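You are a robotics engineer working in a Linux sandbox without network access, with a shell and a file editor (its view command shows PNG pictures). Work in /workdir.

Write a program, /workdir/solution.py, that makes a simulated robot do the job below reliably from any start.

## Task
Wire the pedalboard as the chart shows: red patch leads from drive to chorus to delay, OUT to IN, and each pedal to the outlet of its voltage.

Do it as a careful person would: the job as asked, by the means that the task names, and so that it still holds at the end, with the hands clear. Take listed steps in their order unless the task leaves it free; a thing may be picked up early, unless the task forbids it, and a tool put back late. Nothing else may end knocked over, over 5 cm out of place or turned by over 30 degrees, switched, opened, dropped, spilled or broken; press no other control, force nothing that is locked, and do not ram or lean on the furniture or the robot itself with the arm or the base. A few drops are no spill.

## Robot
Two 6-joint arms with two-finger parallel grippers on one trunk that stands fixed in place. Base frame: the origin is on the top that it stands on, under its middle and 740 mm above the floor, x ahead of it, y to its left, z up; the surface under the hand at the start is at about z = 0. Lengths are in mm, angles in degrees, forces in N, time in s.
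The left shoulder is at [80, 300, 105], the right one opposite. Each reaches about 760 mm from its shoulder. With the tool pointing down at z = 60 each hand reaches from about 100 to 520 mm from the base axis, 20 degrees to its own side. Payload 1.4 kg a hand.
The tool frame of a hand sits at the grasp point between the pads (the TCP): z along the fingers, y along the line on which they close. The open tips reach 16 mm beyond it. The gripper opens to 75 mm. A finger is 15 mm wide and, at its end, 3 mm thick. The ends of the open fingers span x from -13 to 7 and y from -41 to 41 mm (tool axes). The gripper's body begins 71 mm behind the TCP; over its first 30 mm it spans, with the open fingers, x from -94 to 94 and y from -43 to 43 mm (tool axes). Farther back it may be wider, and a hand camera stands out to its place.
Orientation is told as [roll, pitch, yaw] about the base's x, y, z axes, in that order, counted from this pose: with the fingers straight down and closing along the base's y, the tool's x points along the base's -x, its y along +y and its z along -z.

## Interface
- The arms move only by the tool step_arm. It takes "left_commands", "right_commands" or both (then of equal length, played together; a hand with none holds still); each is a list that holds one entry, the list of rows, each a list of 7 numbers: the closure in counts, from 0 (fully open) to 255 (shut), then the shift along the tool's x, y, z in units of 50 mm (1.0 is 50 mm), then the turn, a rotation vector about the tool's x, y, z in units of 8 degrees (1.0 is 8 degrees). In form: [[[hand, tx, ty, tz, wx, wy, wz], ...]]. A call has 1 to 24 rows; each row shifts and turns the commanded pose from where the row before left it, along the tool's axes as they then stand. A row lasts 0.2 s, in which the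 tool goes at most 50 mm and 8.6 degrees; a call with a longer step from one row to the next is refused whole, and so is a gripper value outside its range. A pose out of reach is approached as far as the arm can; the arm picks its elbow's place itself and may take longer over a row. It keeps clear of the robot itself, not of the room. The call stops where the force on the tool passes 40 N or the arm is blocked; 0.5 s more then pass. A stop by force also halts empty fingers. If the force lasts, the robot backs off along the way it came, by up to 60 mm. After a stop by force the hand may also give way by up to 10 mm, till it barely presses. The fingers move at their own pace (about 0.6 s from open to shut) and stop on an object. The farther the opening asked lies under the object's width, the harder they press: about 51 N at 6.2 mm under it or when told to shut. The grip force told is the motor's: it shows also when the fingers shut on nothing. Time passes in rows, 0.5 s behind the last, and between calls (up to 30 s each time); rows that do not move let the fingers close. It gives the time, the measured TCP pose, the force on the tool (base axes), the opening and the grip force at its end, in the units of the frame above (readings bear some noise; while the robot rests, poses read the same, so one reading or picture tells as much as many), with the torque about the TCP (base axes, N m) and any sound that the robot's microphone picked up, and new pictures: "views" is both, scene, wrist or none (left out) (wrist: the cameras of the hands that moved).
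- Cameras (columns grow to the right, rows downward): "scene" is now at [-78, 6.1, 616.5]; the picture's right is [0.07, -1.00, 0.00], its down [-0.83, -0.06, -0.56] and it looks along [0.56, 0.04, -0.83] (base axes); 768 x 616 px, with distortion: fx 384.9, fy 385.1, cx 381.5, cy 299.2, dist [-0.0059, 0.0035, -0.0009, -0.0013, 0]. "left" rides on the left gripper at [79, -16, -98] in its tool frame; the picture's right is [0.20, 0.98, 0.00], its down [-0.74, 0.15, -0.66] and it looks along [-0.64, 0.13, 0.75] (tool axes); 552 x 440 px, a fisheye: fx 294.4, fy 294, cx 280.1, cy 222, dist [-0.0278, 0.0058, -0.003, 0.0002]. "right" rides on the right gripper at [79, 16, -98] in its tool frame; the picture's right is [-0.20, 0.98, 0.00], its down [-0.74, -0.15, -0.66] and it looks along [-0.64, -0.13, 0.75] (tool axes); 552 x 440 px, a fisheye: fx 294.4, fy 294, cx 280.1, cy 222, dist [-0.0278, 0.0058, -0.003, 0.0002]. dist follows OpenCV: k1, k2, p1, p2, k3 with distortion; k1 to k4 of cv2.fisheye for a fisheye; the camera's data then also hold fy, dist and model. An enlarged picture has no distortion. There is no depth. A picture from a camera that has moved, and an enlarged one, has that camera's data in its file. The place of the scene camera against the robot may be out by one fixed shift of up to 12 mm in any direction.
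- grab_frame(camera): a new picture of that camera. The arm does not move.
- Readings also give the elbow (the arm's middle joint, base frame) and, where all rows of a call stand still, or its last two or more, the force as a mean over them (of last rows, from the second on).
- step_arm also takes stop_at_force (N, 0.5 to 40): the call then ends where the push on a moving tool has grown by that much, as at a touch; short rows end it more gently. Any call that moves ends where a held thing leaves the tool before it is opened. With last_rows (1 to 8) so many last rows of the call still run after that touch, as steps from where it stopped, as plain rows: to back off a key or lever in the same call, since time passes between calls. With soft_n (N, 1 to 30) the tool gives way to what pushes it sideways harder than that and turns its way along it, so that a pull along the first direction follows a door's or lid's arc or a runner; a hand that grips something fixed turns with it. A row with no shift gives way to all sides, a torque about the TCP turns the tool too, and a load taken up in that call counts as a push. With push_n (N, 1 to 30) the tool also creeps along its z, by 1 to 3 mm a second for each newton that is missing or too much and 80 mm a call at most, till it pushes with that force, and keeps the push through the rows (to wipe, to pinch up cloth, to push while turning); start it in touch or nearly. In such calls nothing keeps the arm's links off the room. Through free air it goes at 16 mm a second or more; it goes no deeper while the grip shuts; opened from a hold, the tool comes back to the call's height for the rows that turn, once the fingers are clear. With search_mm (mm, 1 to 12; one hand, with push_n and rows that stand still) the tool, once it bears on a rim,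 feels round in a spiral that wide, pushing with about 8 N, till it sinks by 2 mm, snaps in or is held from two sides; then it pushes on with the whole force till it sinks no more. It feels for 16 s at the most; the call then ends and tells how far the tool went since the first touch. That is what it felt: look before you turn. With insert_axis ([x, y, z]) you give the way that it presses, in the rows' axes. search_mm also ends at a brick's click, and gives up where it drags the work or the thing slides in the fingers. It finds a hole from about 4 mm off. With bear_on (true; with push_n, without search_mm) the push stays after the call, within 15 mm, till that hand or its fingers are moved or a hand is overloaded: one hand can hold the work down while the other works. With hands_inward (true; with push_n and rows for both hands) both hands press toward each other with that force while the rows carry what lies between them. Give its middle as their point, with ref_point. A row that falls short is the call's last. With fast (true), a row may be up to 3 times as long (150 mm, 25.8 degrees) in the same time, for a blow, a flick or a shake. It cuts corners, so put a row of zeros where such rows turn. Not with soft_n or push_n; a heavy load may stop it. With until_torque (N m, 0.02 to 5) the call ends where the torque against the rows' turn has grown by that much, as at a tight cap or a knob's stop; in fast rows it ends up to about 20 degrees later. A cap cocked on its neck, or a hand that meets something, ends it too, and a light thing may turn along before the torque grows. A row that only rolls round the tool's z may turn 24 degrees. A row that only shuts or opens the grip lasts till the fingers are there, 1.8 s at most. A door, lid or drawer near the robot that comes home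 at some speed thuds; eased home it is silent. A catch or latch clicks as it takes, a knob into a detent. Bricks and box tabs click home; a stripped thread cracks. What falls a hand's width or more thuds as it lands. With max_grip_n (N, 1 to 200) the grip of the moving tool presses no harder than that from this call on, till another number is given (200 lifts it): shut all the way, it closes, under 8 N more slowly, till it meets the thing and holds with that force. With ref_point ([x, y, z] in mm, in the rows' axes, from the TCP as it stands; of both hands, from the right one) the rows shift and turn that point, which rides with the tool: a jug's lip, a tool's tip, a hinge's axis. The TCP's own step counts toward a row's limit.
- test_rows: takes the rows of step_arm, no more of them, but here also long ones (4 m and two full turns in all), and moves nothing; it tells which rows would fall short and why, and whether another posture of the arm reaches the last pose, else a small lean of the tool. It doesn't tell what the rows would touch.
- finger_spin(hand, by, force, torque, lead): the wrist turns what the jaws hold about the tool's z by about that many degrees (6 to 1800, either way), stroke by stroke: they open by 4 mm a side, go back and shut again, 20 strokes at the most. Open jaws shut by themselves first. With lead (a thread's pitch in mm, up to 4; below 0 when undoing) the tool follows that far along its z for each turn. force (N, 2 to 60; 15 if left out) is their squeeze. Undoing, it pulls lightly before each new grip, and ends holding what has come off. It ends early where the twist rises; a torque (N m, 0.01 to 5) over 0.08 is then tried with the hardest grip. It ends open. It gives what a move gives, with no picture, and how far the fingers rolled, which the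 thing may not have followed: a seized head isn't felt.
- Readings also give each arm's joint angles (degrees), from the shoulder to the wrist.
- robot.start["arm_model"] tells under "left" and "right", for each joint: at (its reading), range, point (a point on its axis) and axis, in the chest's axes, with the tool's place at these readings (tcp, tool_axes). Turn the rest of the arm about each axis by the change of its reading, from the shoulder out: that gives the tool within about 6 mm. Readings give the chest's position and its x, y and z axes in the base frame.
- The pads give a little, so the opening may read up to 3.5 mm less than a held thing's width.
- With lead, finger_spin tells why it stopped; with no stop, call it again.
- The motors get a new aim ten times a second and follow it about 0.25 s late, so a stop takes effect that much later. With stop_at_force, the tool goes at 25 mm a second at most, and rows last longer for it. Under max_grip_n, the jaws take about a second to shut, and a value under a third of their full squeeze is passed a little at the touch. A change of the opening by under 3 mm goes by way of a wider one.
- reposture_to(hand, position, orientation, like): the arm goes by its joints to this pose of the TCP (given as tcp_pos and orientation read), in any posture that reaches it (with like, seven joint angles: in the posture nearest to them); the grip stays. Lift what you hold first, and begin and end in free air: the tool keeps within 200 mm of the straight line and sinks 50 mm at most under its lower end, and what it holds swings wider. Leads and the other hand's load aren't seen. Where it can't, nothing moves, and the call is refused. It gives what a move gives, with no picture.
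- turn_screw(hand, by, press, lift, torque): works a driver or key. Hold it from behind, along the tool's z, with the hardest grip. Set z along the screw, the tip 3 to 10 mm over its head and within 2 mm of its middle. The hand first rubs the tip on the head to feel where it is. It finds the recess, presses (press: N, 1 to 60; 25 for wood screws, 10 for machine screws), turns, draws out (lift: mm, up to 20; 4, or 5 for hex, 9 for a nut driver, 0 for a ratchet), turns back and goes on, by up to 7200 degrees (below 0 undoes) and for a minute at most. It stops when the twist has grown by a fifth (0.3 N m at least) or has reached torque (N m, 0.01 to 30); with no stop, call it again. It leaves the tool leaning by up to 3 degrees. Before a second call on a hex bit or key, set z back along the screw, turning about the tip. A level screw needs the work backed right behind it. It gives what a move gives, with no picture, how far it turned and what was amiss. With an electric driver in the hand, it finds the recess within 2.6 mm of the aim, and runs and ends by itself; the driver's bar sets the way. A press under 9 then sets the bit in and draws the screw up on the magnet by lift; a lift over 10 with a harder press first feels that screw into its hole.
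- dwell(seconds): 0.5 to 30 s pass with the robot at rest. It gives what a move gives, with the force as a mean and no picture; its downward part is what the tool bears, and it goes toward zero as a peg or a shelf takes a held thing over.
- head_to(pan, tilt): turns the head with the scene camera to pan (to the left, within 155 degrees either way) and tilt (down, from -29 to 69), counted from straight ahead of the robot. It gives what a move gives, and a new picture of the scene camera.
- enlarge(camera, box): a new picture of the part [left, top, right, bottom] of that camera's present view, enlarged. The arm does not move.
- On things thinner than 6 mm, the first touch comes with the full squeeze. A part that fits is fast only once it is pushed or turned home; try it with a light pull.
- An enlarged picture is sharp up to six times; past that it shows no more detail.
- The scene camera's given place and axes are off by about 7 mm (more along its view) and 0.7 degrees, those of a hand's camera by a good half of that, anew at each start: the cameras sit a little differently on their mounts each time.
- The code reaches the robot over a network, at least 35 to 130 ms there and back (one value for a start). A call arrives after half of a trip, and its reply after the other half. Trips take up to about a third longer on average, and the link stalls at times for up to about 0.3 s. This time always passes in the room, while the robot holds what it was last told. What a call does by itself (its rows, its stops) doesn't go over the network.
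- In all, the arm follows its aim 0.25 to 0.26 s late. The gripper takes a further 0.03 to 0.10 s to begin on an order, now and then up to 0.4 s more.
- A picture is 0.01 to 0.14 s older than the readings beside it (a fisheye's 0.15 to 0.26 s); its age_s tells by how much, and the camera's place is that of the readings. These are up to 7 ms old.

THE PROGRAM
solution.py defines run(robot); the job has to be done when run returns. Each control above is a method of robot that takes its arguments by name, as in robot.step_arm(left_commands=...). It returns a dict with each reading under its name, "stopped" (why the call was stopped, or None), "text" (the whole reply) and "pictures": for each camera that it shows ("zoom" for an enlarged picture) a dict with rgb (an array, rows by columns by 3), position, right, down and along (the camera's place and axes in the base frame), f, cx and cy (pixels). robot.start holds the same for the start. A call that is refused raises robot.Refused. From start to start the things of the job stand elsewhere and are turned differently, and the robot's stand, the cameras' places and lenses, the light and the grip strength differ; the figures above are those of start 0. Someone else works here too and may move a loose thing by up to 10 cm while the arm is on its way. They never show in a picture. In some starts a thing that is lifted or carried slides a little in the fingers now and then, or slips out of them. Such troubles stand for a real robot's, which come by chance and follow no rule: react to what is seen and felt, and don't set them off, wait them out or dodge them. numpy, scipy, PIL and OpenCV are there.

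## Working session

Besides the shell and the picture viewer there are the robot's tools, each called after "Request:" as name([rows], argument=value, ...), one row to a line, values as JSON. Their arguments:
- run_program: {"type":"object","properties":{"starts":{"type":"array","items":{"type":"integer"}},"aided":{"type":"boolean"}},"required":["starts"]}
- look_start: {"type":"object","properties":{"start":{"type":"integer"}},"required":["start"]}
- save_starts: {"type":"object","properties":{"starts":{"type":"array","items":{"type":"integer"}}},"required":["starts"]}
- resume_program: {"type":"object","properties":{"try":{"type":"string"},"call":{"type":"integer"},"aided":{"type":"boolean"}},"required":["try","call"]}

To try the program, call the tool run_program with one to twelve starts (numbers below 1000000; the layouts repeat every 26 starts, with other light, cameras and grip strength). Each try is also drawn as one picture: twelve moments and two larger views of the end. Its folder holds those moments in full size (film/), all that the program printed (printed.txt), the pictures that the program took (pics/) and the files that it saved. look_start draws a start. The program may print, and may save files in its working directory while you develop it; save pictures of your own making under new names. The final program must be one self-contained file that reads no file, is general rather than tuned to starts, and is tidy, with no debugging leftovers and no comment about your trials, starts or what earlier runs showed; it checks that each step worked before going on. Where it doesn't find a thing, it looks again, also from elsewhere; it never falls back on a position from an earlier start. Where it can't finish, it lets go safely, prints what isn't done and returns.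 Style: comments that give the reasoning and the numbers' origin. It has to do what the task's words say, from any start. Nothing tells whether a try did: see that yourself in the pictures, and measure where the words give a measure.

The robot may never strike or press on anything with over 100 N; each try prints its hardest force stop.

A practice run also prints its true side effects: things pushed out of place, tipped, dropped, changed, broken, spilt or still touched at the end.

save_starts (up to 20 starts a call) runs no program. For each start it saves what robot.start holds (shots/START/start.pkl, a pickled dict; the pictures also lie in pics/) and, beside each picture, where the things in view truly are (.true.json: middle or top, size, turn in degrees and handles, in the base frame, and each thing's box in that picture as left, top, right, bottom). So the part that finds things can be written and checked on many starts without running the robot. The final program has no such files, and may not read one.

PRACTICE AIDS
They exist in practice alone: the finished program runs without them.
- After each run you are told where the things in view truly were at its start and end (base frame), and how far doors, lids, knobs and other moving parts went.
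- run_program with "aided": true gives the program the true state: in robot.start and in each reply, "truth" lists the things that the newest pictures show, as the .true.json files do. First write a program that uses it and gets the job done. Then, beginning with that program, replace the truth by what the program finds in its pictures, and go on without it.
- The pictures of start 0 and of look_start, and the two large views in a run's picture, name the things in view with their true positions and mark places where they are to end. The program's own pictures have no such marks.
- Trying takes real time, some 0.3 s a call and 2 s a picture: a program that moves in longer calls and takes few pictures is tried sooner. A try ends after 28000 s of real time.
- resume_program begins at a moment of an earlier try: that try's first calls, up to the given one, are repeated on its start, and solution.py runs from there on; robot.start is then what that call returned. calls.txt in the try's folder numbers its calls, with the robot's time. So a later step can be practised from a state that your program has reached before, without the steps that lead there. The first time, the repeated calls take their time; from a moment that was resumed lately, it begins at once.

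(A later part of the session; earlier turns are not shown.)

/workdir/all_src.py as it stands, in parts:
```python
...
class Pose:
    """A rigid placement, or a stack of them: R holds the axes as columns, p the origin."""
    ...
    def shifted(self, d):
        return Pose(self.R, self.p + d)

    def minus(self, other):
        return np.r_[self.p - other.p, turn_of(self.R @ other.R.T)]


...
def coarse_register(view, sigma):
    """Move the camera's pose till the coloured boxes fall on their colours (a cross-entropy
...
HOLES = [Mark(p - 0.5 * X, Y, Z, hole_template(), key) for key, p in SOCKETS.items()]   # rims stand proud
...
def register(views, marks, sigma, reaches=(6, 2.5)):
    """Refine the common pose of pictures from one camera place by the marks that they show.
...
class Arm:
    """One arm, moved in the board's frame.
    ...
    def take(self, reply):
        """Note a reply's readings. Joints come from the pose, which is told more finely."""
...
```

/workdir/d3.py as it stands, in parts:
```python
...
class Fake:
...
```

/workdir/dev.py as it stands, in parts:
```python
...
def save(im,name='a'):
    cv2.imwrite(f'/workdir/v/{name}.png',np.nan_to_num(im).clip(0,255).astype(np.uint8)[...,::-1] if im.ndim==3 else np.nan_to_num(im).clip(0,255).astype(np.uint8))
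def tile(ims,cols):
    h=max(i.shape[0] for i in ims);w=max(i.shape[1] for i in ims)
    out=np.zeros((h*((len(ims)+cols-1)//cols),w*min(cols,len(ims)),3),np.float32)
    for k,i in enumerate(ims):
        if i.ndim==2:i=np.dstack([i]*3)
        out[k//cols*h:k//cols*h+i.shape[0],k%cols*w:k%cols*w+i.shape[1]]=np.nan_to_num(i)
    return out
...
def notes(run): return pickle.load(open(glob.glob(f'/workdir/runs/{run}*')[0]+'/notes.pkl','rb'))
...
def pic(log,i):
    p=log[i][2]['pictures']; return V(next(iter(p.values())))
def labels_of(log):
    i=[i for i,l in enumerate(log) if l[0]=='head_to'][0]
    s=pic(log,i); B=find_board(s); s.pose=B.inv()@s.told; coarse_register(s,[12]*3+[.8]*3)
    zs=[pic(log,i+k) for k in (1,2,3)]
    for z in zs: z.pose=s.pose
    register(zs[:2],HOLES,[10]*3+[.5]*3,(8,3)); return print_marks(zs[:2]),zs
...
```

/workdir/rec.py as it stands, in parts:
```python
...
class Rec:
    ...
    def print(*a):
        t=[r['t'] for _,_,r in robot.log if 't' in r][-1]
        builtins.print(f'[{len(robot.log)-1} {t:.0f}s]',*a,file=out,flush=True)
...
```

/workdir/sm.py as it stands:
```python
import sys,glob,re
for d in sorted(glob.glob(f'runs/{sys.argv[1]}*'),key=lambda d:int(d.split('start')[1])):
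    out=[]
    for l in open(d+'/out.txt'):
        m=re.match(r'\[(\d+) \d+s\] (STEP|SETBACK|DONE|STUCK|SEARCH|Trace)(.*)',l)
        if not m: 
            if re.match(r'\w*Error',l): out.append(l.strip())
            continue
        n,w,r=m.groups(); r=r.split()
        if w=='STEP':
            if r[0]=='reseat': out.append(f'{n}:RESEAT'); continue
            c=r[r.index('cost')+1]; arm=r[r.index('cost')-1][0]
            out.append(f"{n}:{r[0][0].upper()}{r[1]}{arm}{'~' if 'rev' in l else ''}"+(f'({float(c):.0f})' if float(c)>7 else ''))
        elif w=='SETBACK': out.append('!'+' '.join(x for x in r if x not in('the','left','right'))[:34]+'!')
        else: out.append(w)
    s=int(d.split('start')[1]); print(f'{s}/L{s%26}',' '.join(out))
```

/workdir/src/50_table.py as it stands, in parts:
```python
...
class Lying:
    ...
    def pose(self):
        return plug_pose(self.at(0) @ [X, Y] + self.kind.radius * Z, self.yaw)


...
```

Request:
run_program(starts=[104,105,106,107,108,109,110,111,112,113])

```text
start 104: the program ran to its end; ended at 847 s after 655 calls; force stops 0; side effects: none; picture: runs/019_start104/film.png
truly, at the start (base frame, mm): red patch lead middle [158.0, 316.0, 3.0]; patch plug middle [229.0, 239.0, 7.0], turned -14.0 degrees; patch plug middle [195.0, 218.0, 7.0], turned -22.0 degrees; red patch lead middle [331.0, 256.0, 3.0]; patch plug middle [349.0, 153.0, 7.0], turned -47.0 degrees; patch plug middle [309.0, 154.0, 7.0], turned -55.0 degrees; black power lead middle [218.0, -146.0, 2.0]; black power plug middle [221.0, 5.0, 6.0], turned -1.0 degrees; black power plug middle [261.0, -1.0, 6.0], turned 2.0 degrees; black power lead middle [339.0, -130.0, 2.0]; black power plug middle [314.0, 11.0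, 6.0], turned 24.0 degrees; black power plug middle [352.0, 23.0, 6.0], turned 24.0 degrees; black power lead middle [467.0, -275.0, 2.0]; black power plug middle [597.0, -199.0, 6.0], turned -60.0 degrees; black power plug middle [612.0, -236.0, 6.0], turned -56.0 degrees; pedalboard middle [458.0, 83.0, 40.0], turned -90.0 degrees
truly, at the end (base frame, mm): red patch lead middle [280.0, 208.0, 22.0]; patch plug middle [380.0, 239.0, 40.0], turned -88.0 degrees; patch plug middle [380.0, 181.0, 40.0], turned 25.0 degrees; red patch lead middle [279.0, 92.0, 28.0]; patch plug middle [380.0, 121.0, 40.0], turned -89.0 degrees; patch plug middle [380.0, 63.0, 40.0], turned 71.0 degrees; black power lead middle [273.0, 65.0, 19.0]; black power plug middle [372.0, 268.0, 40.0], turned -81.0 degrees; black power plug middle [375.0, -131.0, 40.0], turned 9.0 degrees; black power lead middle [314.0, 103.0, 30.0]; black power plug middle [375.0, -59.0, 40.0], turned -91.0 degrees; black power plug middle [314.0, 358.0, 10.0], turned -14.0 degrees; black power lead middle [467.0, -275.0, 2.0]; black power plug middle [597.0, -199.0, 6.0], turned -60.0 degrees; black power plug middle [612.0, -236.0, 6.0], turned -56.0 degrees; pedalboard middle [458.0, 83.0, 40.0], turned -90.0 degrees

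start 105: the program ran to its end; ended at 887 s after 665 calls; force stops 0; side effects: none; picture: runs/019_start105/film.png
truly, at the start (base frame, mm): red patch lead middle [180.0, 204.0, 3.0]; patch plug middle [220.0, 107.0, 7.0], turned -34.0 degrees; patch plug middle [181.0, 100.0, 7.0], turned -42.0 degrees; red patch lead middle [346.0, 268.0, 3.0]; patch plug middle [348.0, 163.0, 7.0], turned -56.0 degrees; patch plug middle [308.0, 170.0, 7.0], turned -64.0 degrees; black power lead middle [250.0, -223.0, 4.0]; black power plug middle [226.0, -73.0, 6.0], turned 3.0 degrees; black power plug middle [266.0, -75.0, 5.0], turned 3.0 degrees; black power lead middle [321.0, -199.0, 2.0]; black power plug middle [313.0, -48.0, 6.0], turned 3.0 degrees; black power plug middle [352.0, -52.0, 6.0], turned 9.0 degrees; black power lead middle [271.0, -328.0, 3.0]; black power plug middle [420.0, -300.0, 6.0], turned -85.0 degrees; black power plug middle [422.0, -340.0, 6.0], turned -60.0 degrees; pedalboard middle [463.0, -12.0, 40.0], turned -89.0 degrees
truly, at the end (base frame, mm): red patch lead middle [268.0, -35.0, 16.0]; patch plug middle [300.0, 73.0, 7.0], turned -31.0 degrees; patch plug middle [386.0, -33.0, 40.0], turned -84.0 degrees; red patch lead middle [346.0, 268.0, 3.0]; patch plug middle [348.0, 163.0, 7.0], turned -56.0 degrees; patch plug middle [308.0, 170.0, 7.0], turned -64.0 degrees; black power lead middle [250.0, -224.0, 4.0]; black power plug middle [234.0, -76.0, 6.0], turned -2.0 degrees; black power plug middle [266.0, -75.0, 6.0], turned 4.0 degrees; black power lead middle [321.0, -199.0, 2.0]; black power plug middle [313.0, -48.0, 6.0], turned 3.0 degrees; black power plug middle [352.0, -52.0, 6.0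], turned 9.0 degrees; black power lead middle [271.0, -328.0, 3.0]; black power plug middle [420.0, -300.0, 6.0], turned -88.0 degrees; black power plug middle [422.0, -340.0, 6.0], turned -60.0 degrees; pedalboard middle [463.0, -12.0, 40.0], turned -89.0 degrees

start 106: the program ran to its end; ended at 404 s after 320 calls; force stops 0; side effects: none; picture: runs/019_start106/film.png
truly, at the start (base frame, mm): red patch lead middle [184.0, 208.0, 3.0]; patch plug middle [263.0, 139.0, 7.0], turned -8.0 degrees; patch plug middle [231.0, 114.0, 7.0], turned -16.0 degrees; red patch lead middle [329.0, 259.0, 3.0]; patch plug middle [355.0, 157.0, 7.0], turned -43.0 degrees; patch plug middle [315.0, 155.0, 7.0], turned -51.0 degrees; black power lead middle [277.0, -196.0, 2.0]; black power plug middle [226.0, -54.0, 6.0], turned 20.0 degrees; black power plug middle [265.0, -46.0, 6.0], turned 23.0 degrees; black power lead middle [367.0, -169.0, 2.0]; black power plug middle [314.0, -39.0, 6.0], turned 39.0 degrees; black power plug middle [348.0, -18.0, 6.0], turned 40.0 degrees; black power lead middle [267.0, -360.0, 2.0]; black power plug middle [417.0, -348.0, 6.0], turned -86.0 degrees; black power plug middle [415.0, -388.0, 6.0], turned -83.0 degrees; pedalboard middle [471.0, 3.0, 40.0], turned -90.0 degrees
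truly, at the end (base frame, mm): red patch lead middle [294.0, 12.0, 22.0]; patch plug middle [394.0, 41.0, 40.0], turned -88.0 degrees; patch plug middle [394.0, -17.0, 40.0], turned 83.0 degrees; red patch lead middle [293.0, 129.0, 27.0]; patch plug middle [394.0, 159.0, 40.0], turned -89.0 degrees; patch plug middle [394.0, 101.0, 40.0], turned 86.0 degrees; black power lead middle [311.0, -12.0, 29.0]; black power plug middle [388.0, -211.0, 40.0], turned -83.0 degrees; black power plug middle [388.0, 189.0, 40.0], turned -90.0 degrees; black power lead middle [251.0, -113.0, 16.0]; black power plug middle [388.0, -175.0, 40.0], turned -82.0 degrees; black power plug middle [388.0, -47.0, 40.0], turned -87.0 degrees; black power lead middle [269.0, -38.0, 25.0]; black power plug middle [388.0, 71.0, 40.0], turned -88.0 degrees; black power plug middle [388.0, -139.0, 40.0], turned -93.0 degrees; pedalboard middle [471.0, 3.0, 40.0], turned -90.0 degrees

start 107: the program ran to its end; ended at 936 s after 766 calls; force stops 0; side effects: none; picture: runs/019_start107/film.png
truly, at the start (base frame, mm): red patch lead middle [266.0, 319.0, 3.0]; patch plug middle [275.0, 214.0, 7.0], turned -52.0 degrees; patch plug middle [235.0, 219.0, 7.0], turned -60.0 degrees; red patch lead middle [199.0, 187.0, 3.0]; patch plug middle [265.0, 105.0, 7.0], turned -18.0 degrees; patch plug middle [229.0, 87.0, 7.0], turned -26.0 degrees; black power lead middle [217.0, -224.0, 2.0]; black power plug middle [227.0, -74.0, 6.0], turned -4.0 degrees; black power plug middle [266.0, -82.0, 6.0], turned 0.0 degrees; black power lead middle [348.0, -148.0, 2.0]; black power plug middle [329.0, 2.0, 6.0], turned 7.0 degrees; black power plug middle [369.0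, 1.0, 6.0], turned 10.0 degrees; black power lead middle [472.0, -224.0, 28.0]; black power plug middle [616.0, -242.0, 6.0], turned 53.0 degrees; black power plug middle [600.0, -279.0, 6.0], turned 65.0 degrees; pedalboard middle [465.0, 8.0, 40.0], turned -91.0 degrees
truly, at the end (base frame, mm): red patch lead middle [289.0, 137.0, 24.0]; patch plug middle [391.0, 165.0, 40.0], turned -89.0 degrees; patch plug middle [390.0, 107.0, 40.0], turned 83.0 degrees; red patch lead middle [287.0, 18.0, 28.0]; patch plug middle [389.0, 47.0, 40.0], turned -89.0 degrees; patch plug middle [388.0, -11.0, 40.0], turned 37.0 degrees; black power lead middle [249.0, 99.0, 33.0]; black power plug middle [383.0, 77.0, 40.0], turned 90.0 degrees; black power plug middle [383.0, 194.0, 40.0], turned -89.0 degrees; black power lead middle [248.0, -121.0, 13.0]; black power plug middle [380.0, -169.0, 40.0], turned -70.0 degrees; black power plug middle [381.0, -41.0, 39.0], turned -49.0 degrees; black power lead middle [360.0, -137.0, 38.0]; black power plug middle [552.0, -213.0, 11.0], turned 123.0 degrees; black power plug middle [381.0, -133.0, 40.0], turned 88.0 degrees; pedalboard middle [466.0, 8.0, 40.0], turned -91.0 degrees

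start 108: the program ran to its end; ended at 827 s after 617 calls; force stops 0; side effects: none; picture: runs/019_start108/film.png
truly, at the start (base frame, mm): red patch lead middle [178.0, 209.0, 3.0]; patch plug middle [228.0, 117.0, 7.0], turned -28.0 degrees; patch plug middle [190.0, 105.0, 7.0], turned -36.0 degrees; red patch lead middle [340.0, 308.0, 3.0]; patch plug middle [365.0, 207.0, 7.0], turned -43.0 degrees; patch plug middle [326.0, 205.0, 7.0], turned -51.0 degrees; black power lead middle [321.0, -72.0, 2.0]; black power plug middle [310.0, 78.0, 6.0], turned 7.0 degrees; black power plug middle [350.0, 76.0, 6.0], turned 27.0 degrees; black power lead middle [399.0, -148.0, 2.0]; black power plug middle [327.0, -16.0, 6.0], turned -74.0 degrees; black power plug middle [364.0, -1.0, 6.0], turned 44.0 degrees; black power lead middle [315.0, -331.0, 2.0]; black power plug middle [465.0, -342.0, 6.0], turned -94.0 degrees; black power plug middle [457.0, -381.0, 6.0], turned -91.0 degrees; pedalboard middle [471.0, 3.0, 40.0], turned -90.0 degrees
truly, at the end (base frame, mm): red patch lead middle [293.0, 13.0, 24.0]; patch plug middle [394.0, 41.0, 40.0], turned -88.0 degrees; patch plug middle [394.0, -17.0, 40.0], turned -59.0 degrees; red patch lead middle [293.0, 130.0, 27.0]; patch plug middle [394.0, 159.0, 40.0], turned -88.0 degrees; patch plug middle [394.0, 101.0, 40.0], turned 84.0 degrees; black power lead middle [329.0, -40.0, 26.0]; black power plug middle [386.0, 188.0, 40.0], turned -86.0 degrees; black power plug middle [388.0, -211.0, 40.0], turned -92.0 degrees; black power lead middle [364.0, -161.0, 17.0]; black power plug middle [387.0, -48.0, 40.0], turned 93.0 degrees; black power plug middle [388.0,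 -174.0, 40.0], turned 70.0 degrees; black power lead middle [272.0, -31.0, 21.0]; black power plug middle [388.0, 71.0, 40.0], turned 96.0 degrees; black power plug middle [388.0, -139.0, 40.0], turned 59.0 degrees; pedalboard middle [471.0, 3.0, 40.0], turned -90.0 degrees

start 109: the program ran to its end; ended at 1015 s after 812 calls; force stops 1, the hardest at 40 N; side effects: none; picture: runs/019_start109/film.png
truly, at the start (base frame, mm): red patch lead middle [216.0, 229.0, 3.0]; patch plug middle [237.0, 127.0, 7.0], turned -45.0 degrees; patch plug middle [197.0, 127.0, 7.0], turned -53.0 degrees; red patch lead middle [354.0, 281.0, 3.0]; patch plug middle [358.0, 177.0, 7.0], turned -55.0 degrees; patch plug middle [318.0, 183.0, 7.0], turned -63.0 degrees; black power lead middle [299.0, -217.0, 7.0]; black power plug middle [218.0, -93.0, 6.0], turned 12.0 degrees; black power plug middle [255.0, -72.0, 5.0], turned 24.0 degrees; black power lead middle [322.0, -136.0, 4.0]; black power plug middle [330.0, 12.0, 5.0], turned -10.0 degrees; black power plug middle [370.0, 8.0, 5.0], turned -9.0 degrees; black power lead middle [309.0, -204.0, 4.0]; black power plug middle [449.0, -262.0, 5.0], turned 54.0 degrees; black power plug middle [425.0, -296.0, 5.0], turned -117.0 degrees; pedalboard middle [471.0, 53.0, 40.0], turned -90.0 degrees
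truly, at the end (base frame, mm): red patch lead middle [293.0, 61.0, 28.0]; patch plug middle [394.0, 91.0, 40.0], turned -87.0 degrees; patch plug middle [394.0, 33.0, 40.0], turned 84.0 degrees; red patch lead middle [292.0, 179.0, 28.0]; patch plug middle [394.0, 209.0, 40.0], turned -89.0 degrees; patch plug middle [394.0, 151.0, 40.0], turned -20.0 degrees; black power lead middle [319.0, -46.0, 24.0]; black power plug middle [388.0, -89.0, 40.0], turned 84.0 degrees; black power plug middle [387.0, 120.0, 41.0], turned -100.0 degrees; black power lead middle [352.0, 23.0, 35.0]; black power plug middle [388.0, -160.0, 40.0], turned -86.0 degrees; black power plug middle [388.0, 239.0, 40.0], turned -89.0 degrees; black power lead middle [318.0, -80.0, 17.0]; black power plug middle [388.0, -125.0, 40.0], turned 94.0 degrees; black power plug middle [238.0, -109.0, 6.0], turned -159.0 degrees; pedalboard middle [471.0, 53.0, 40.0], turned -90.0 degrees

start 110: the program ran to its end; ended at 927 s after 715 calls; force stops 0; side effects: none; picture: runs/019_start110/film.png
truly, at the start (base frame, mm): red patch lead middle [242.0, 355.0, 3.0]; patch plug middle [214.0, 254.0, 7.0], turned -113.0 degrees; patch plug middle [179.0, 272.0, 7.0], turned -39.0 degrees; red patch lead middle [304.0, 413.0, 3.0]; patch plug middle [340.0, 316.0, 7.0], turned -158.0 degrees; patch plug middle [301.0, 308.0, 7.0], turned -3.0 degrees; black power lead middle [277.0, 70.0, 2.0]; black power plug middle [300.0, 216.0, 6.0], turned -7.0 degrees; black power plug middle [339.0, 208.0, 6.0], turned -6.0 degrees; black power lead middle [363.0, -100.0, 2.0]; black power plug middle [311.0, 42.0, 6.0], turned 20.0 degrees; black power plug middle [350.0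, 50.0, 6.0], turned 23.0 degrees; black power lead middle [410.0, -319.0, 2.0]; black power plug middle [520.0, -216.0, 6.0], turned -47.0 degrees; black power plug middle [543.0, -249.0, 6.0], turned -44.0 degrees; pedalboard middle [463.0, 105.0, 40.0], turned -91.0 degrees
truly, at the end (base frame, mm): red patch lead middle [295.0, 243.0, 23.0]; patch plug middle [387.0, 204.0, 40.0], turned -73.0 degrees; patch plug middle [388.0, 262.0, 40.0], turned 89.0 degrees; red patch lead middle [285.0, 116.0, 29.0]; patch plug middle [387.0, 144.0, 40.0], turned -90.0 degrees; patch plug middle [386.0, 86.0, 40.0], turned -54.0 degrees; black power lead middle [280.0, 94.0, 21.0]; black power plug middle [382.0, 292.0, 40.0], turned -89.0 degrees; black power plug middle [376.0, -108.0, 40.0], turned 83.0 degrees; black power lead middle [236.0, 4.0, 13.0]; black power plug middle [379.0, 56.0, 40.0], turned -86.0 degrees; black power plug middle [378.0, -72.0, 40.0], turned 81.0 degrees; black power lead middle [233.0, 200.0, 19.0]; black power plug middle [381.0, 174.0, 40.0], turned -91.0 degrees; black power plug middle [351.0, 248.0, 8.0], turned -121.0 degrees; pedalboard middle [463.0, 105.0, 40.0], turned -91.0 degrees

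start 111: the program ran to its end; ended at 524 s after 423 calls; force stops 0; side effects: none; picture: runs/019_start111/film.png
truly, at the start (base frame, mm): red patch lead middle [214.0, 290.0, 3.0]; patch plug middle [233.0, 187.0, 7.0], turned -34.0 degrees; patch plug middle [193.0, 188.0, 7.0], turned -32.0 degrees; red patch lead middle [280.0, 283.0, 3.0]; patch plug middle [342.0, 199.0, 7.0], turned -101.0 degrees; patch plug middle [306.0, 182.0, 7.0], turned -17.0 degrees; black power lead middle [255.0, -43.0, 3.0]; black power plug middle [183.0, 90.0, 5.0], turned -161.0 degrees; black power plug middle [221.0, 103.0, 5.0], turned -160.0 degrees; black power lead middle [236.0, -97.0, 3.0]; black power plug middle [300.0, 39.0, 6.0], turned -85.0 degrees; black power plug middle [333.0, 17.0, 6.0], turned -24.0 degrees; black power lead middle [450.0, -171.0, 2.0]; black power plug middle [603.0, -163.0, 6.0], turned -106.0 degrees; black power plug middle [588.0, -199.0, 6.0], turned -106.0 degrees; pedalboard middle [471.0, 103.0, 40.0], turned -90.0 degrees
truly, at the end (base frame, mm): red patch lead middle [294.0, 111.0, 24.0]; patch plug middle [394.0, 141.0, 40.0], turned -88.0 degrees; patch plug middle [394.0, 83.0, 40.0], turned 75.0 degrees; red patch lead middle [293.0, 229.0, 26.0]; patch plug middle [394.0, 259.0, 40.0], turned -89.0 degrees; patch plug middle [394.0, 201.0, 40.0], turned 79.0 degrees; black power lead middle [263.0, 67.0, 17.0]; black power plug middle [388.0, -39.0, 40.0], turned 78.0 degrees; black power plug middle [388.0, 171.0, 40.0], turned 96.0 degrees; black power lead middle [288.0, 85.0, 20.0]; black power plug middle [388.0, 289.0, 40.0], turned -98.0 degrees; black power plug middle [388.0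, -111.0, 40.0], turned 48.0 degrees; black power lead middle [258.0, -5.0, 16.0]; black power plug middle [388.0, 53.0, 40.0], turned -113.0 degrees; black power plug middle [388.0, -75.0, 40.0], turned -84.0 degrees; pedalboard middle [471.0, 103.0, 40.0], turned -90.0 degrees

start 112: the program ran to its end; ended at 1172 s after 1186 calls; force stops 0; side effects: none; picture: runs/019_start112/film.png
truly, at the start (base frame, mm): red patch lead middle [144.0, 331.0, 3.0]; patch plug middle [204.0, 246.0, 7.0], turned -22.0 degrees; patch plug middle [167.0, 230.0, 7.0], turned -30.0 degrees; red patch lead middle [267.0, 366.0, 3.0]; patch plug middle [301.0, 267.0, 7.0], turned -38.0 degrees; patch plug middle [262.0, 262.0, 7.0], turned -45.0 degrees; black power lead middle [228.0, -26.0, 4.0]; black power plug middle [139.0, 96.0, 5.0], turned -150.0 degrees; black power plug middle [172.0, 112.0, 5.0], turned -157.0 degrees; black power lead middle [262.0, -87.0, 7.0]; black power plug middle [269.0, 63.0, 5.0], turned 166.0 degrees; black power plug middle [306.0, 56.0, 5.0], turned 176.0 degrees; black power lead middle [321.0, -139.0, 4.0]; black power plug middle [473.0, -148.0, 5.0], turned -103.0 degrees; black power plug middle [462.0, -188.0, 5.0], turned -103.0 degrees; pedalboard middle [416.0, 204.0, 40.0], turned -91.0 degrees
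truly, at the end (base frame, mm): red patch lead middle [247.0, 343.0, 29.0]; patch plug middle [341.0, 303.0, 40.0], turned 85.0 degrees; patch plug middle [342.0, 361.0, 40.0], turned 91.0 degrees; red patch lead middle [244.0, 214.0, 49.0]; patch plug middle [340.0, 243.0, 40.0], turned -90.0 degrees; patch plug middle [339.0, 185.0, 40.0], turned -86.0 degrees; black power lead middle [189.0, -13.0, 4.0]; black power plug middle [136.0, 130.0, 6.0], turned -151.0 degrees; black power plug middle [205.0, 131.0, 6.0], turned -6.0 degrees; black power lead middle [193.0, -22.0, 8.0]; black power plug middle [259.0, 70.0, 7.0], turned -41.0 degrees; black power plug middle [257.0, 122.0, 6.0], turned -38.0 degrees; black power lead middle [194.0, -105.0, 11.0]; black power plug middle [280.0, -151.0, 10.0], turned 163.0 degrees; black power plug middle [284.0, -56.0, 6.0], turned -101.0 degrees; pedalboard middle [416.0, 204.0, 40.0], turned -91.0 degrees

start 113: the program ran to its end; ended at 628 s after 482 calls; force stops 0; side effects: none; picture: runs/019_start113/film.png
truly, at the start (base frame, mm): red patch lead middle [228.0, 280.0, 3.0]; patch plug middle [234.0, 176.0, 7.0], turned -54.0 degrees; patch plug middle [195.0, 181.0, 7.0], turned -61.0 degrees; red patch lead middle [284.0, 278.0, 3.0]; patch plug middle [312.0, 177.0, 7.0], turned -41.0 degrees; patch plug middle [272.0, 174.0, 7.0], turned -49.0 degrees; black power lead middle [230.0, -136.0, 3.0]; black power plug middle [176.0, 5.0, 5.0], turned -165.0 degrees; black power plug middle [215.0, 14.0, 5.0], turned -168.0 degrees; black power lead middle [338.0, -94.0, 31.0]; black power plug middle [264.0, 21.0, 5.0], turned 32.0 degrees; black power plug middle [298.0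, 41.0, 6.0], turned 39.0 degrees; black power lead middle [186.0, -164.0, 3.0]; black power plug middle [324.0, -218.0, 6.0], turned -126.0 degrees; black power plug middle [307.0, -256.0, 6.0], turned -170.0 degrees; pedalboard middle [415.0, 71.0, 40.0], turned -90.0 degrees
truly, at the end (base frame, mm): red patch lead middle [238.0, 80.0, 22.0]; patch plug middle [338.0, 109.0, 40.0], turned -88.0 degrees; patch plug middle [338.0, 51.0, 40.0], turned 22.0 degrees; red patch lead middle [237.0, 196.0, 25.0]; patch plug middle [338.0, 227.0, 40.0], turned 85.0 degrees; patch plug middle [338.0, 169.0, 40.0], turned -48.0 degrees; black power lead middle [235.0, 61.0, 24.0]; black power plug middle [331.0, 256.0, 40.0], turned -90.0 degrees; black power plug middle [332.0, -143.0, 40.0], turned 79.0 degrees; black power lead middle [238.0, 4.0, 25.0]; black power plug middle [332.0, -107.0, 40.0], turned -83.0 degrees; black power plug middle [332.0, 21.0, 40.0], turned 87.0 degrees; black power lead middle [226.0, 48.0, 24.0]; black power plug middle [331.0, 139.0, 40.0], turned -91.0 degrees; black power plug middle [332.0, -71.0, 40.0], turned 90.0 degrees; pedalboard middle [415.0, 71.0, 40.0], turned -90.0 degrees
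```

```bash
cd /workdir; python sm.py 019
```

```text
104/L0 29:P2l 55:P3l 79:T1l(8) 93:P1l(12) 117:P0l 142:P4r 171:C5r 188:P5l !grip is too near tip for plug to g! 211:T5l 226:P5l 251:P6r 273:C7l~(9) 289:P7l !power plug isn't where it should b! 300:T7l !power cable isn't where it should ! 311:T7l !power cable isn't where it should ! 322:P7l(8) !power plug isn't where it should b! 333:T7l(10) !hand holds 0.0 mm instead of 3.4! 347:P7l !power plug isn't where it should b! 358:C7l~ 374:T7l(10) 388:P7l !power plug isn't where it should b! 399:P7l(11) !power plug isn't where it should b! 410:T7l(11) !arm was held back! 424:C7l(13) !power plug isn't where it should b! 434:T7l(18) !arm was held back! 448:C7l~(18) 464:T7l(15) !arm was stopped (stopped in row 6 ! 478:P7l(16) !power plug isn't where it should b! 489:C7l~(19) 505:C7l~(16) 522:T7l(17) 536:T7l(19) !hand holds 0.1 mm instead of 3.4! 548:C7l~(18) 564:P7l(20) !power plug isn't where it should b! 575:T7l(21) 589:C7l~(23) 605:T7l(22) 619:P7l(23) !power plug isn't where it should b! 630:T7l(24) !power cable isn't where it should ! 641:C7l~(25)
105/L1 33:T9r !hand holds 0.0 mm instead of 3.4! 45:T9r(8) !hand holds 0.3 mm instead of 3.4! 57:C9r !hand holds 0.0 mm instead of 10.8! 69:T9r(13) !hand holds 0.2 mm instead of 3.4! 83:P2l 108:P3r !hand holds 0.0 mm instead of 13.7! 123:C3l~ 140:T3l 156:P3r !hand holds 0.0 mm instead of 13.7! 171:C3l~ 188:T3l 204:P3r !hand holds 0.0 mm instead of 13.7! 219:T3l 235:T3l(8) 251:P3r(8) !hand holds 0.0 mm instead of 13.7! 265:P3r !hand holds 0.0 mm instead of 13.7! 279:C3l~ 296:T3l(10) 312:T3l(11) 328:C3l~(8) 345:C3l~(9) 362:C3l~(11) 379:P3r(12) !hand holds 0.2 mm instead of 13.7! 393:C3l~(12) 411:T3l(13) 427:C3l~(14) 444:T3l(14) 460:C3l~(16) 477:T3l(16) 493:P3r(13) !hand holds 0.0 mm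 instead of 13.7! 507:C3l~(17) 524:T3l(17) 540:C3l~(18) 558:T3l(19) 574:C3l~(20) 591:T3l(20) 607:P3r(18) !hand holds 0.0 mm instead of 13.7! 621:C3l~(22) 639:P3r(12) !hand holds 0.1 mm instead of 13.7! 654:P3r(18) !hand holds 0.1 mm instead of 13.7!
106/L2 31:P8r 54:C9l~ 71:P9r 96:P1l 120:P0r 144:P3l(14) 169:P2l 194:P4r 216:C5r 233:P5l 257:P6r 281:P7r DONE
107/L3 29:P6r 51:T7r 67:P7r 92:P1l 117:P0r 146:P3l(16) 171:P2l 198:P5r !power plug doesn't enter its socke! 240:P5r 273:RESEAT 298:RESEAT 313:C4r 330:P4l 354:P8r !hand holds 0.2 mm instead of 10.8! 367:P8r(12) !hand holds 7.6 mm instead of 10.8! 379:T8r(15) !hand holds 0.0 mm instead of 3.4! 392:T8r(17) !hand holds 0.2 mm instead of 3.4! 404:T9r(26) !hand holds 0.0 mm instead of 3.4! 416:T8r(19) !hand holds 0.3 mm instead of 3.4! 428:T8r(20) !hand holds 0.0 mm instead of 3.4! 441:P8r(18) !arm was stopped (stopped in row 3 ! 456:P8r(22) !arm was held back! 467:T8r(24) 483:C8r(26) !hand holds 5.2 mm instead of 10.8! 496:P8r(18) !hand camera doesn't find board whe! 526:C8r(8) 543:C8r(9) 560:P8r(11) 585:T9r(34) !hand holds 0.1 mm instead of 3.4! 597:T9r(36) !hand holds 0.1 mm instead of 3.4! 609:T9r(40) !hand holds 0.0 mm instead of 3.4! 621:T9r(39) 636:P9r 672:RESEAT !power plug isn't where it should b! 686:RESEAT !power plug isn't where it should b! 700:RESEAT !power plug isn't where it should b! 714:RESEAT !power plug isn't where it should b! 728:RESEAT !power plug isn't where it should b! 742:RESEAT !power plug isn't where it should b! 756:RESEAT !power plug isn't where it should b!
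108/L4 30:C8l~ 45:C9r(10) 60:T8r 75:P3l 100:P2r 128:P1l(19) 152:P0l 178:P7r 202:C6l~(8) 220:P6l !power plug isn't where it should b! 232:P6l !power plug isn't where it should b! 244:C6l~(7) 262:T6r(9) !power cable isn't where it should ! 275:T6l(11) !power cable isn't where it should ! 286:P6l(13) !power plug isn't where it should b! 296:T6l(17) 309:C6r(12) !power plug isn't where it should b! 322:P6l(10) !power plug isn't where it should b! 334:T6r(15) !hand holds 0.0 mm instead of 3.4! 349:P6l(14) !power plug isn't where it should b! 361:T6l(15) !hand holds 0.0 mm instead of 3.4! 374:P6l(8) 403:P4r 427:P5r 454:T9r(11) !hand holds 0.2 mm instead of 3.4! 472:T9r(13) 490:T8r(12) 505:P9r 528:T8r(9) !arm was held back! 543:P8l !power plug stands on rim! 590:P8l DONE
109/L5 30:T7r 45:P0l 69:P1r 95:P3l(11) 121:P2l 145:P7r 171:T6r !arm was stopped (stopped in row 6 ! 184:C6r 201:P6l !grip is too near tip for plug to g! 224:P6l !grip is too near tip for plug to g! 247:T6l 262:P6l 295:P4r 329:P5r 357:P9r !grip is too near tip for plug to g! 382:P9r !grip is too near tip for plug to g! 407:P9r 432:P8r !hand holds 0.0 mm instead of 10.8! 445:C8r~ 462:P8r !hand holds 0.0 mm instead of 10.8! 476:T8r !hand holds 0.0 mm instead of 3.4! 490:T8r !hand holds 0.0 mm instead of 3.4! 504:P8r !arm was held back! 520:P8r !power plug doesn't enter its socke! 564:C8r~ 581:P8l !power plug isn't where it should b! 594:C8r~ 611:T8r !hand holds 0.2 mm instead of 3.4! 627:P8l(8) !power plug isn't where it should b! 640:T8r(9) 655:C8r~(12) 672:T8r(10) !hand holds 0.0 mm instead of 3.4! 686:P8l(13) !hand holds 0.0 mm instead of 10.8! 701:T8r(12) 716:C8r~(14) 733:T8r(13) 748:P8l(10) !power plug isn't where it should b! 761:C8l(15) !power plug isn't where it should b! 774:C8r~(17) 791:P8l(12) !grip is too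 near tip for plug to g!
110/L6 29:P6r !power plug stands on rim! 60:P6r !power plug stands on rim! 91:P7r 122:P6r 146:T5r(13) 162:P1l(18) 186:P0l 209:P2l(16) 233:P3l 258:P5r 284:C4r 301:P4l 325:P9r !power plug stands on rim! 364:P8r !power plug stands on rim! 404:P9r SEARCH 446:T8r !arm was held back! SEARCH 470:T8l !arm was held back! SEARCH 494:T8r(8) !arm was held back! SEARCH 519:T8r(9) 533:C8r(15) !hand holds 0.0 mm instead of 10.8! 545:T8r(17) 560:P8l(18) !hand holds 0.0 mm instead of 10.8! 574:T8l(19) 589:T8l(21) 604:T8l(17) 619:P8l(19) !hand holds 20.1 mm instead of 10.8! 634:C8r~(22) !hand holds 0.0 mm instead of 10.8! 648:P8l(23) !power plug doesn't enter its socke! 689:P8l DONE
111/L7 39:T5r 54:P2l 77:C3l~ 94:T3l(8) 107:C3l~(9) 124:P3l 149:P1l 173:P0l 199:P7r 223:P6l 250:T4r 267:P5r(7) 291:C4r(14) !hand holds 1.2 mm instead of 10.8! 303:T4r(10) 318:P4l 341:T8r(8) 356:P8r 379:T9r 395:P9r DONE
112/L8 29:P3l 53:P2l 76:P0l(10) !arm was stopped (out of reach)! 96:P0l(16) 120:P1l !arm was held back! 141:P1l 168:P6r !hand camera doesn't find board whe! 191:P7r !hand camera doesn't find board whe! 217:P7r !hand camera doesn't find board whe! 242:P8r !hand camera doesn't find board whe! 272:P9r !hand camera doesn't find board whe! 299:C6l~ 318:P6r !hand camera doesn't find board whe! 347:P8r !hand camera doesn't find board whe! 381:P9r !hand camera doesn't find board whe! 417:T6l 442:P7r !hand camera doesn't find board whe! 475:P8l !grip is too near tip for plug to g! 509:T9r(7) 535:P9r !hand camera doesn't find board whe! 570:C8l(8) 598:T6l(8) 624:P6l !grip is too near tip for plug to g! 660:P4r(8) !hand camera doesn't find board whe! 695:P4r(8) !hand camera doesn't find board whe! 730:T7l(7) 760:T8l(8) !hand holds 0.0 mm instead of 3.4! 789:T9r(9) !hand holds 0.0 mm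 instead of 3.4! 817:T7l(9) 848:T6l(10) 879:T4l(8) 909:C7l~ 943:C6l~(8) 978:P7r(9) !hand camera doesn't find board whe! 1015:C6l~(10) 1050:T8r(10) !hand holds 0.1 mm instead of 3.4! 1080:T9r(11) !hand holds 0.0 mm instead of 3.4! 1108:C9r(7) 1141:T6l(11) 1168:P6r !hand camera doesn't find board whe!
113/L9 40:P7r 64:C6l~ 80:P6r 106:P2l 132:P3r 157:P1l(10) 180:T0l 194:P0l 220:P8r 243:C9l~(9) 260:P9l 284:P4l !power plug stands on rim! 324:P4l(9) !grip is too near tip for plug to g! 347:P5l 371:C4r~ 388:T4r 404:P4l !power plug stands on rim! 442:T4r 457:P4l DONE
```

```bash
cd /workdir && for s in 105 112; do echo == $s; sed -n '1,/look base/p' runs/019_start$s/out.txt | cut -c1-130; done; grep -A12 "STEP plug 3" runs/019_start105/out.txt | head -9 | cut -c1-150;  grep -A12 "STEP plug 6" runs/019_start112/out.txt | head -9| cut -c1-150; for s in 104 106 107 108 109 110 111 113; do grep "tips\|errors" runs/019_start$s/out.txt | sed 's/.*s\] *//' | tr '\n' ' ' | sed 's/tips //g; s/  */ /g' | cut -c1-330; echo; done
```

```text
== 105
[8 12s]    sight left 15 [ 8.3 -4.4 -6.5  2.1 -4.1 -3.7]
[9 12s]    tips None
[11 14s]    sight left 0 [0. 0. 0. 0. 0. 0.]
[12 14s]    tips [ 9.3  3.8 -5.7]
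[14 17s]    sight left 12 [ 0.4 -0.7 -3.  -0.1  0.4 -0.3]
[15 17s]    tips [ 9.4  3.8 -5.7]
[17 19s]    sight left 18 [ 0.1  1.7 -0.3  0.5 -0.1  0.1]
[18 19s]    tips [ 9.4  3.8 -5.7]
[18 19s]    errors [  0.7   0.6  -0.9  -2.    3.4  -4.1 -10.1  -3.8   0. ]
[21 25s]    sight right 16 [ 2.6 -1.  -5.7  0.6 -0.2 -1.9]
[22 25s]    tips None
[24 27s]    sight right 13 [ 0.7  3.3  0.5  0.2  0.1 -0.2]
[25 27s]    tips None
[27 30s]    sight right 12 [-0.  -0.6 -0.9  0.1 -0.2 -0.2]
[28 30s]    tips None
[30 32s]    sight right 14 [ 0.2 -1.  -0.7 -0.4  0.2 -0.1]
[31 32s]    tips [-6.6  6.   9.7]
[31 32s]    errors [-0.7 -0.   1.8 -1.9  0.1  1.5  8.9  3.1 -4.1]
[32 35s] look base [-395.4   17.2] -0.5 [0.99, 0.96, 0.97, 0.97, 1.0, 1.0, 1.0, 0.99, 0.94, 0.9]
== 112
[8 12s]    sight left 18 [-5.1 12.3 -3.8 -0.8 -1.4  2.2]
[9 12s]    tips None
[11 15s]    sight left 18 [ 5.1  2.8  0.1 -0.6  0.4 -0.4]
[12 15s]    tips None
[14 18s]    sight left 15 [-0.9  1.4 -3.2 -0.6 -0.9 -0.2]
[15 18s]    tips [ 2.5 -0.7 -1.7]
[15 18s]    errors [  0.1  -0.5   0.3  -1.4  -0.9   2.3 -11.3  17.4  -1.8]
[18 24s]    sight right 15 [ 1.6  5.4 -6.7 -4.1 -1.2  1.2]
[19 24s]    tips None
[21 27s]    sight right 7 [ 8.3  4.  -4.2 -1.6 -1.5  0.3]
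[22 27s]    tips [-4.1 -4.9  4.9]
[24 29s]    sight right 15 [-1.1  2.7  0.9 -0.6 -0.7 -0.5]
[25 29s]    tips [-4.1 -4.9  4.9]
[25 29s]    errors [ 0.3  1.7  0.   1.2  3.6 -1.3  5.5  8.9  0.1]
[26 32s] look base [-345.6 -219.6] -0.2 [1.0, 0.99, 0.98, 0.92, 1.0, 1.0, 0.98, 0.94, 1.0, 1.0]
[108 138s] STEP plug 3 [-178.6  119.8] 97 right cost 0.0 ('chorus', 2) ('pitch', 20, '')
[111 148s]    fit 0.56 [ -8.8 -14.8   1.4] [-0.  -0.9 -3.5]
[112 150s]    down [ 1.3 -0.2  3.6  0.3 -0.1 -0.4] [-0.8  0.7  2. ]
[113 151s] SETBACK the right hand holds 0.0 mm instead of 13.7
[120 159s] look base [-395.4   17.2] -0.5 [0.98, 0.95, None, 0.99, 1.0, 1.0, 0.99, 0.99, 0.67, 0.88]
[123 159s] STEP carry 3 [-178.5  119.5] 97 left cost 3.5 ([-175.0, 115.0], 100) ('pitch', -20, 'rev')
[125 168s]    fit 0.71 [ 1.3  0.1 -0.6] [-0.  -2.7 -3.3]
[126 170s]    down [-3.6  4.  -0.6  0.8  1.2 -0. ] [-1.3  0.1  8.7]
[128 173s]    gap 12.8
[168 214s] STEP plug 6 [ -76.6 -143.1] 76 right cost 2.6 ('supply', 2) ('pitch', 20, '')
[170 222s]    fit 0.56 [-1.5 -3.6 -4.2] [-0.   1.8  0.4]
[171 224s]    down [ 0.  -0.5  1.9  0.2 -0.  -0.1] [0.1 0.1 2.2]
[173 227s]    gap 9.5
[175 231s]    sight right 0 [0. 0. 0. 0. 0. 0.]
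[179 239s] SETBACK the hand camera doesn't find the board where it was
[186 244s] look base [-345.7 -219.7] -0.2 [None, None, None, None, 1.0, 1.0, 1.0, 0.95, 1.0, 1.0]
[191 244s] STEP plug 7 [ -39.  -144.2] 83 right cost 3.1 ('supply', 2) ('pitch', 20, '')
[193 254s]    fit 0.57 [-0.8 -2.9 -6.3] [0.  2.3 1.4]
None None [ 6.5 -0.8 -0. ] errors [ 0.1 -1.1 0.4 0.4 -0.8 0.3 1.5 -7.6 -0.3] None None [ 5.5 -0.2 0.3] errors [-0.1 -0.2 0.1 -0.5 -0.3 -2.2 -2.7 -7.2 -0.7] 

None None [ 0.3 2.5 -4.7] [ 0.3 2.5 -4.7] errors [ 0.3 0.7 0.3 2.1 1.8 -0.5 20.2 1.3 -1.2] None None [ 4.1 1.7 -1.6] errors [ 0. 0.2 0.1 -1.1 1.1 -0.5 5.6 -1.1 -1.5] 

None None [-1.7 -0.1 -5. ] errors [-0.3 -0.1 0.7 1.9 -1.8 -2.3 7.9 4.4 -0.4] None None [ 3.2 -6.5 -0.9] errors [ 0. -0.5 -0.1 -1.8 0.2 0.5 -13.6 1.8 -0.8] 

None None [-4. 1.6 -0.7] errors [ 1.1 -0. 0.5 -0. 1. -1.2 1.9 1.6 -0.8] [7.2 9.8 3.7] None [ 4.8 -5.7 -3.2] [ 4.8 -5.7 -3.2] errors [-0.4 -0.7 1.6 3.9 -1.5 0.5 16.2 -3.2 -1.2] 

None None None [-0.1 -1.5 -5.9] errors [ 0.3 -0.6 1.2 2.1 1. -0.5 10.9 5.6 -2.5] None None [-1.2 3. -1.8] errors [ 0.5 0.2 0.9 2.5 2.4 -2.7 12.7 9.6 -0.9] 

None None [4. 0.1 0.9] errors [ 0.7 -0.6 0.1 -2.3 1.8 -0.4 -21.8 -3.7 -1.1] None None [-0.7 4.1 -4.5] errors [ 1.2 0.1 0.1 -0.5 1.5 -0.5 -6.5 -7.2 -1.1] 

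None None [-8.7 5.2 6.5] [-8.7 5.2 6.5] [-8.7 5.2 6.5] [-8.7 5.2 6.5] errors [ 0.2 -1.9 0.6 -2.6 0.3 1.2 -13.1 1.1 -2.6] None [5. 0.3 0.3] [5. 0.3 0.3] [5. 0.3 0.3] errors [ 0.2 0. -0.4 -5.1 0.9 2.9 -29.8 -3.8 -1.4] 

None None [-3.6 0.7 1.8] [-3.6 0.7 1.8] errors [ -0.6 0.2 -0. -1.9 -0. 0.6 -19.5 18.3 -1. ] None None None None None [ 5. -0.7 -10.1] errors [ 0.9 0.8 -0.2 1.7 -0.5 2.4 4. 7.2 -1.2] 
```

```bash
cd /workdir && python - <<'E'
from dev import *
log=loadlog('019_start105'); ims=[]; br=0
for i in (22,25,28,31):
    v=pic(log,i); ims.append(v.rgb); br=np.maximum(br,v.rgb)
ims.append(br)
log=loadlog('019_start112')
ims.append(pic(log,175).rgb)
print([i.shape for i in ims])
save(tile(ims,3))
E
```

```text
[(552, 552, 3), (552, 552, 3), (552, 552, 3), (552, 552, 3), (552, 552, 3), (440, 552, 3)]
```

View /workdir/v/a.png

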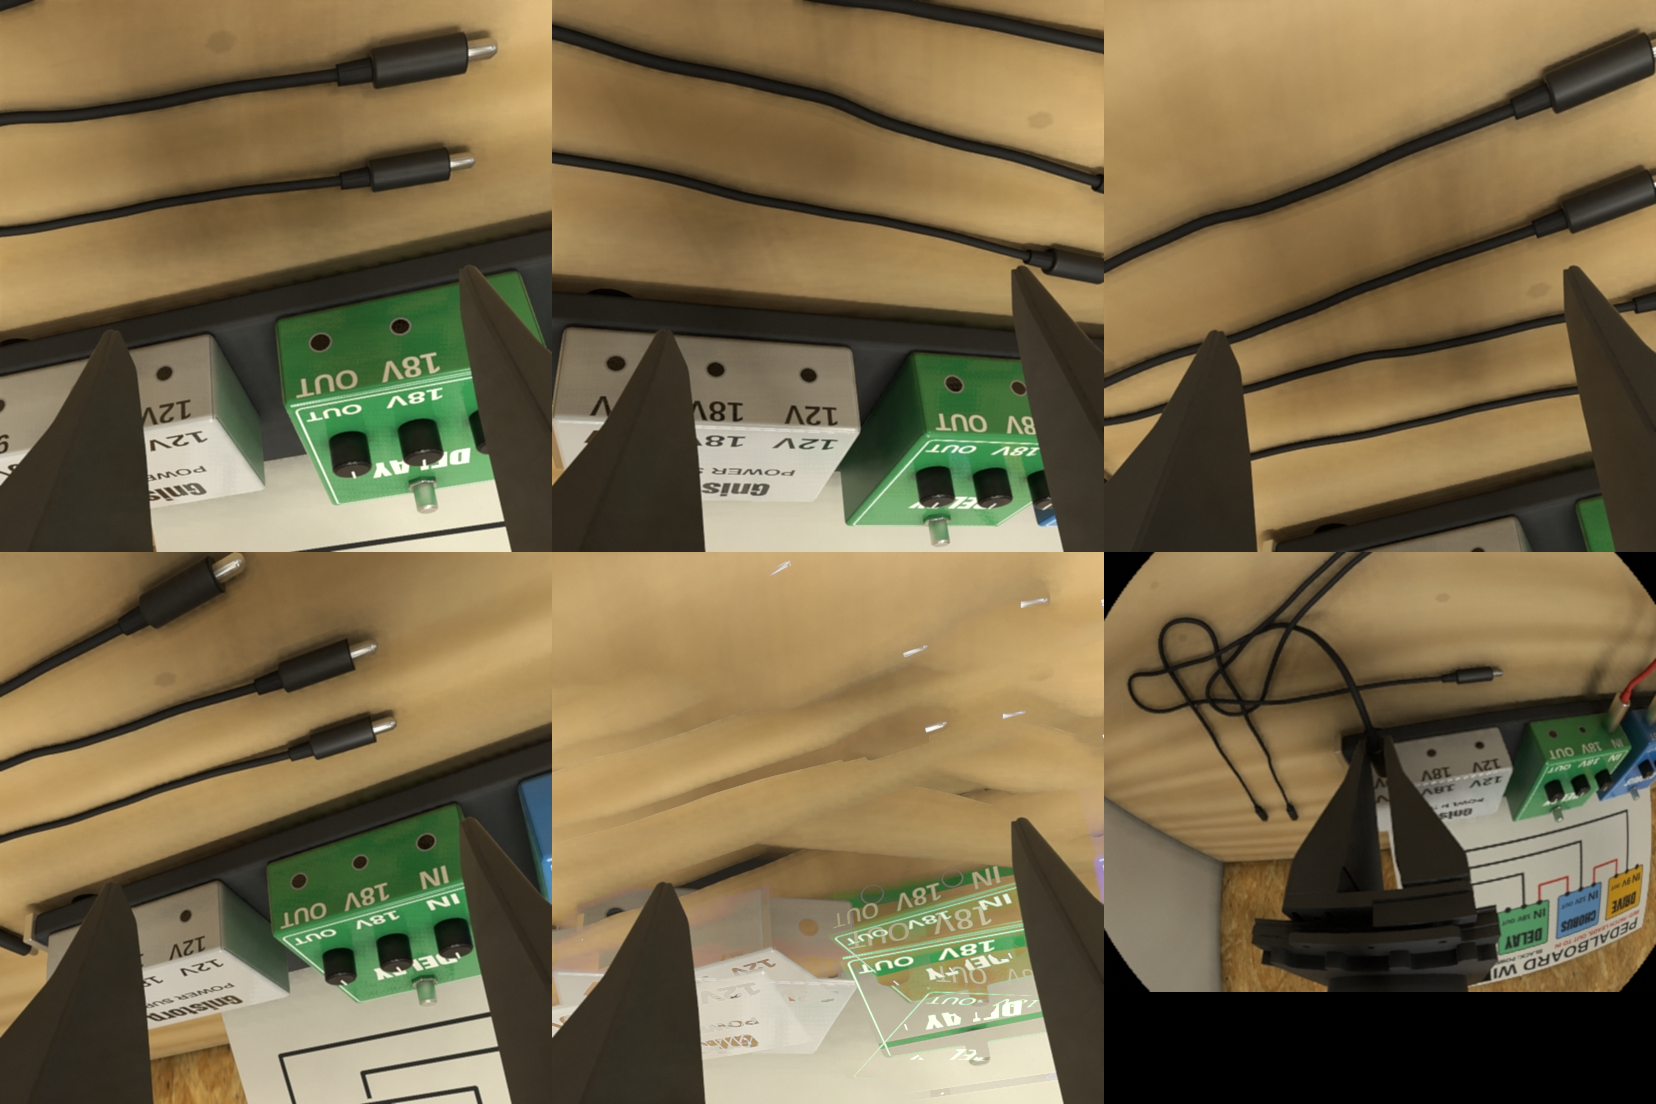

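```bash
cd /workdir && cat > t34.py <<'E'
from d3 import *
run='019_start112'; log=loadlog(run); labels,_=labels_of(log); nts=notes(run)
k=[k for w,i,k in nts if w=='look'][0]
st=log[0][2]; st=dict(st,pictures={c:dict(p,rgb=cv2.imread(p['file'])[:,:,::-1]) for c,p in st['pictures'].items()})
arm=Arm(Fake(st),'right'); arm.base=Pose(*k['base']); arm.errors=k['errors'][1]; arm.mount=arm.mount.shifted(-np.array([-4.1,-4.9,4.9]))
for i in [i for i,l in enumerate(log) if l[0]=='grab_frame' and l[1]['camera']=='right'][:7]:
    j=max(j for j in range(i) if 'right_tcp_pos' in log[j][2] and log[j][0]=='step_arm'); arm.take(log[j][2])
    for mode in ('plain','wide','rough'):
        v=pic(log,i); v.pose=b=arm.pose@arm.mount
        if mode=='rough': coarse_register(v,[10,10,10,2,2,2])
        f=register([v],HOLES+labels,[5,5,5,2,2,2],(12,6,2.5) if mode=='wide' else (6,2.5))
        print(i,mode,len(f),v.pose.minus(b).round(1),end=' | ')
    print(arm.q.round())
E
python t34.py
```

```text
18 plain 10 [-1.8 -0.5 -0.7  0.5  0.1  0.6] | 18 wide 15 [-1.   0.1  1.9  0.4  0.8  0.5] | 18 rough 15 [-0.8  0.   2.2  0.4  0.8  0.5] | [ 65.  19.  87.  58. 103.  38.]
21 plain 13 [-1.   1.8 -3.3 -0.2 -1.1 -0.2] | 21 wide 13 [-1.   1.7 -3.3 -0.2 -1.1 -0.2] | 21 rough 13 [-0.6  1.7 -2.6 -0.2 -1.  -0.2] | [69. 31. 70. 76. 93. 80.]
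24 plain 15 [-0.7  1.9 -0.4 -0.3 -0.2 -0.3] | 24 wide 15 [-0.7  1.9 -0.4 -0.3 -0.2 -0.3] | 24 rough 15 [-0.5  2.   0.1 -0.3 -0.1 -0.3] | [69. 23. 83. 71. 87. 61.]
175 plain 0 [0. 0. 0. 0. 0. 0.] | 175 wide 11 [-2.6  3.4  0.   0.9 -0.4  0.9] | 175 rough 12 [-2.2  3.3  0.8  0.9 -0.2  0.9] | [ 56.  15.  95.  56. 103.  55.]
198 plain 11 [-1.4  2.6  0.1  0.8 -0.5  0.5] | 198 wide 12 [-1.5  2.7  0.1  0.8 -0.5  0.5] | 198 rough 13 [-0.5  2.3  1.3  0.8 -0.1  0.6] | [ 56.  15.  94.  56. 103.  55.]
201 plain 0 [0. 0. 0. 0. 0. 0.] | 201 wide 8 [ 0.8  2.6  0.6  1.3 -0.9  1.1] | 201 rough 9 [ 1.4  2.6  2.   1.3 -0.4  1.1] | [ 54.  17.  99.  50. 103.  54.]
224 plain 0 [0. 0. 0. 0. 0. 0.] | 224 wide 12 [-3.   3.2 -0.1  0.9 -0.6  0.8] | 224 rough 12 [-2.5  3.2  0.7  0.9 -0.3  0.8] | [ 56.  15.  95.  56. 103.  56.]
```

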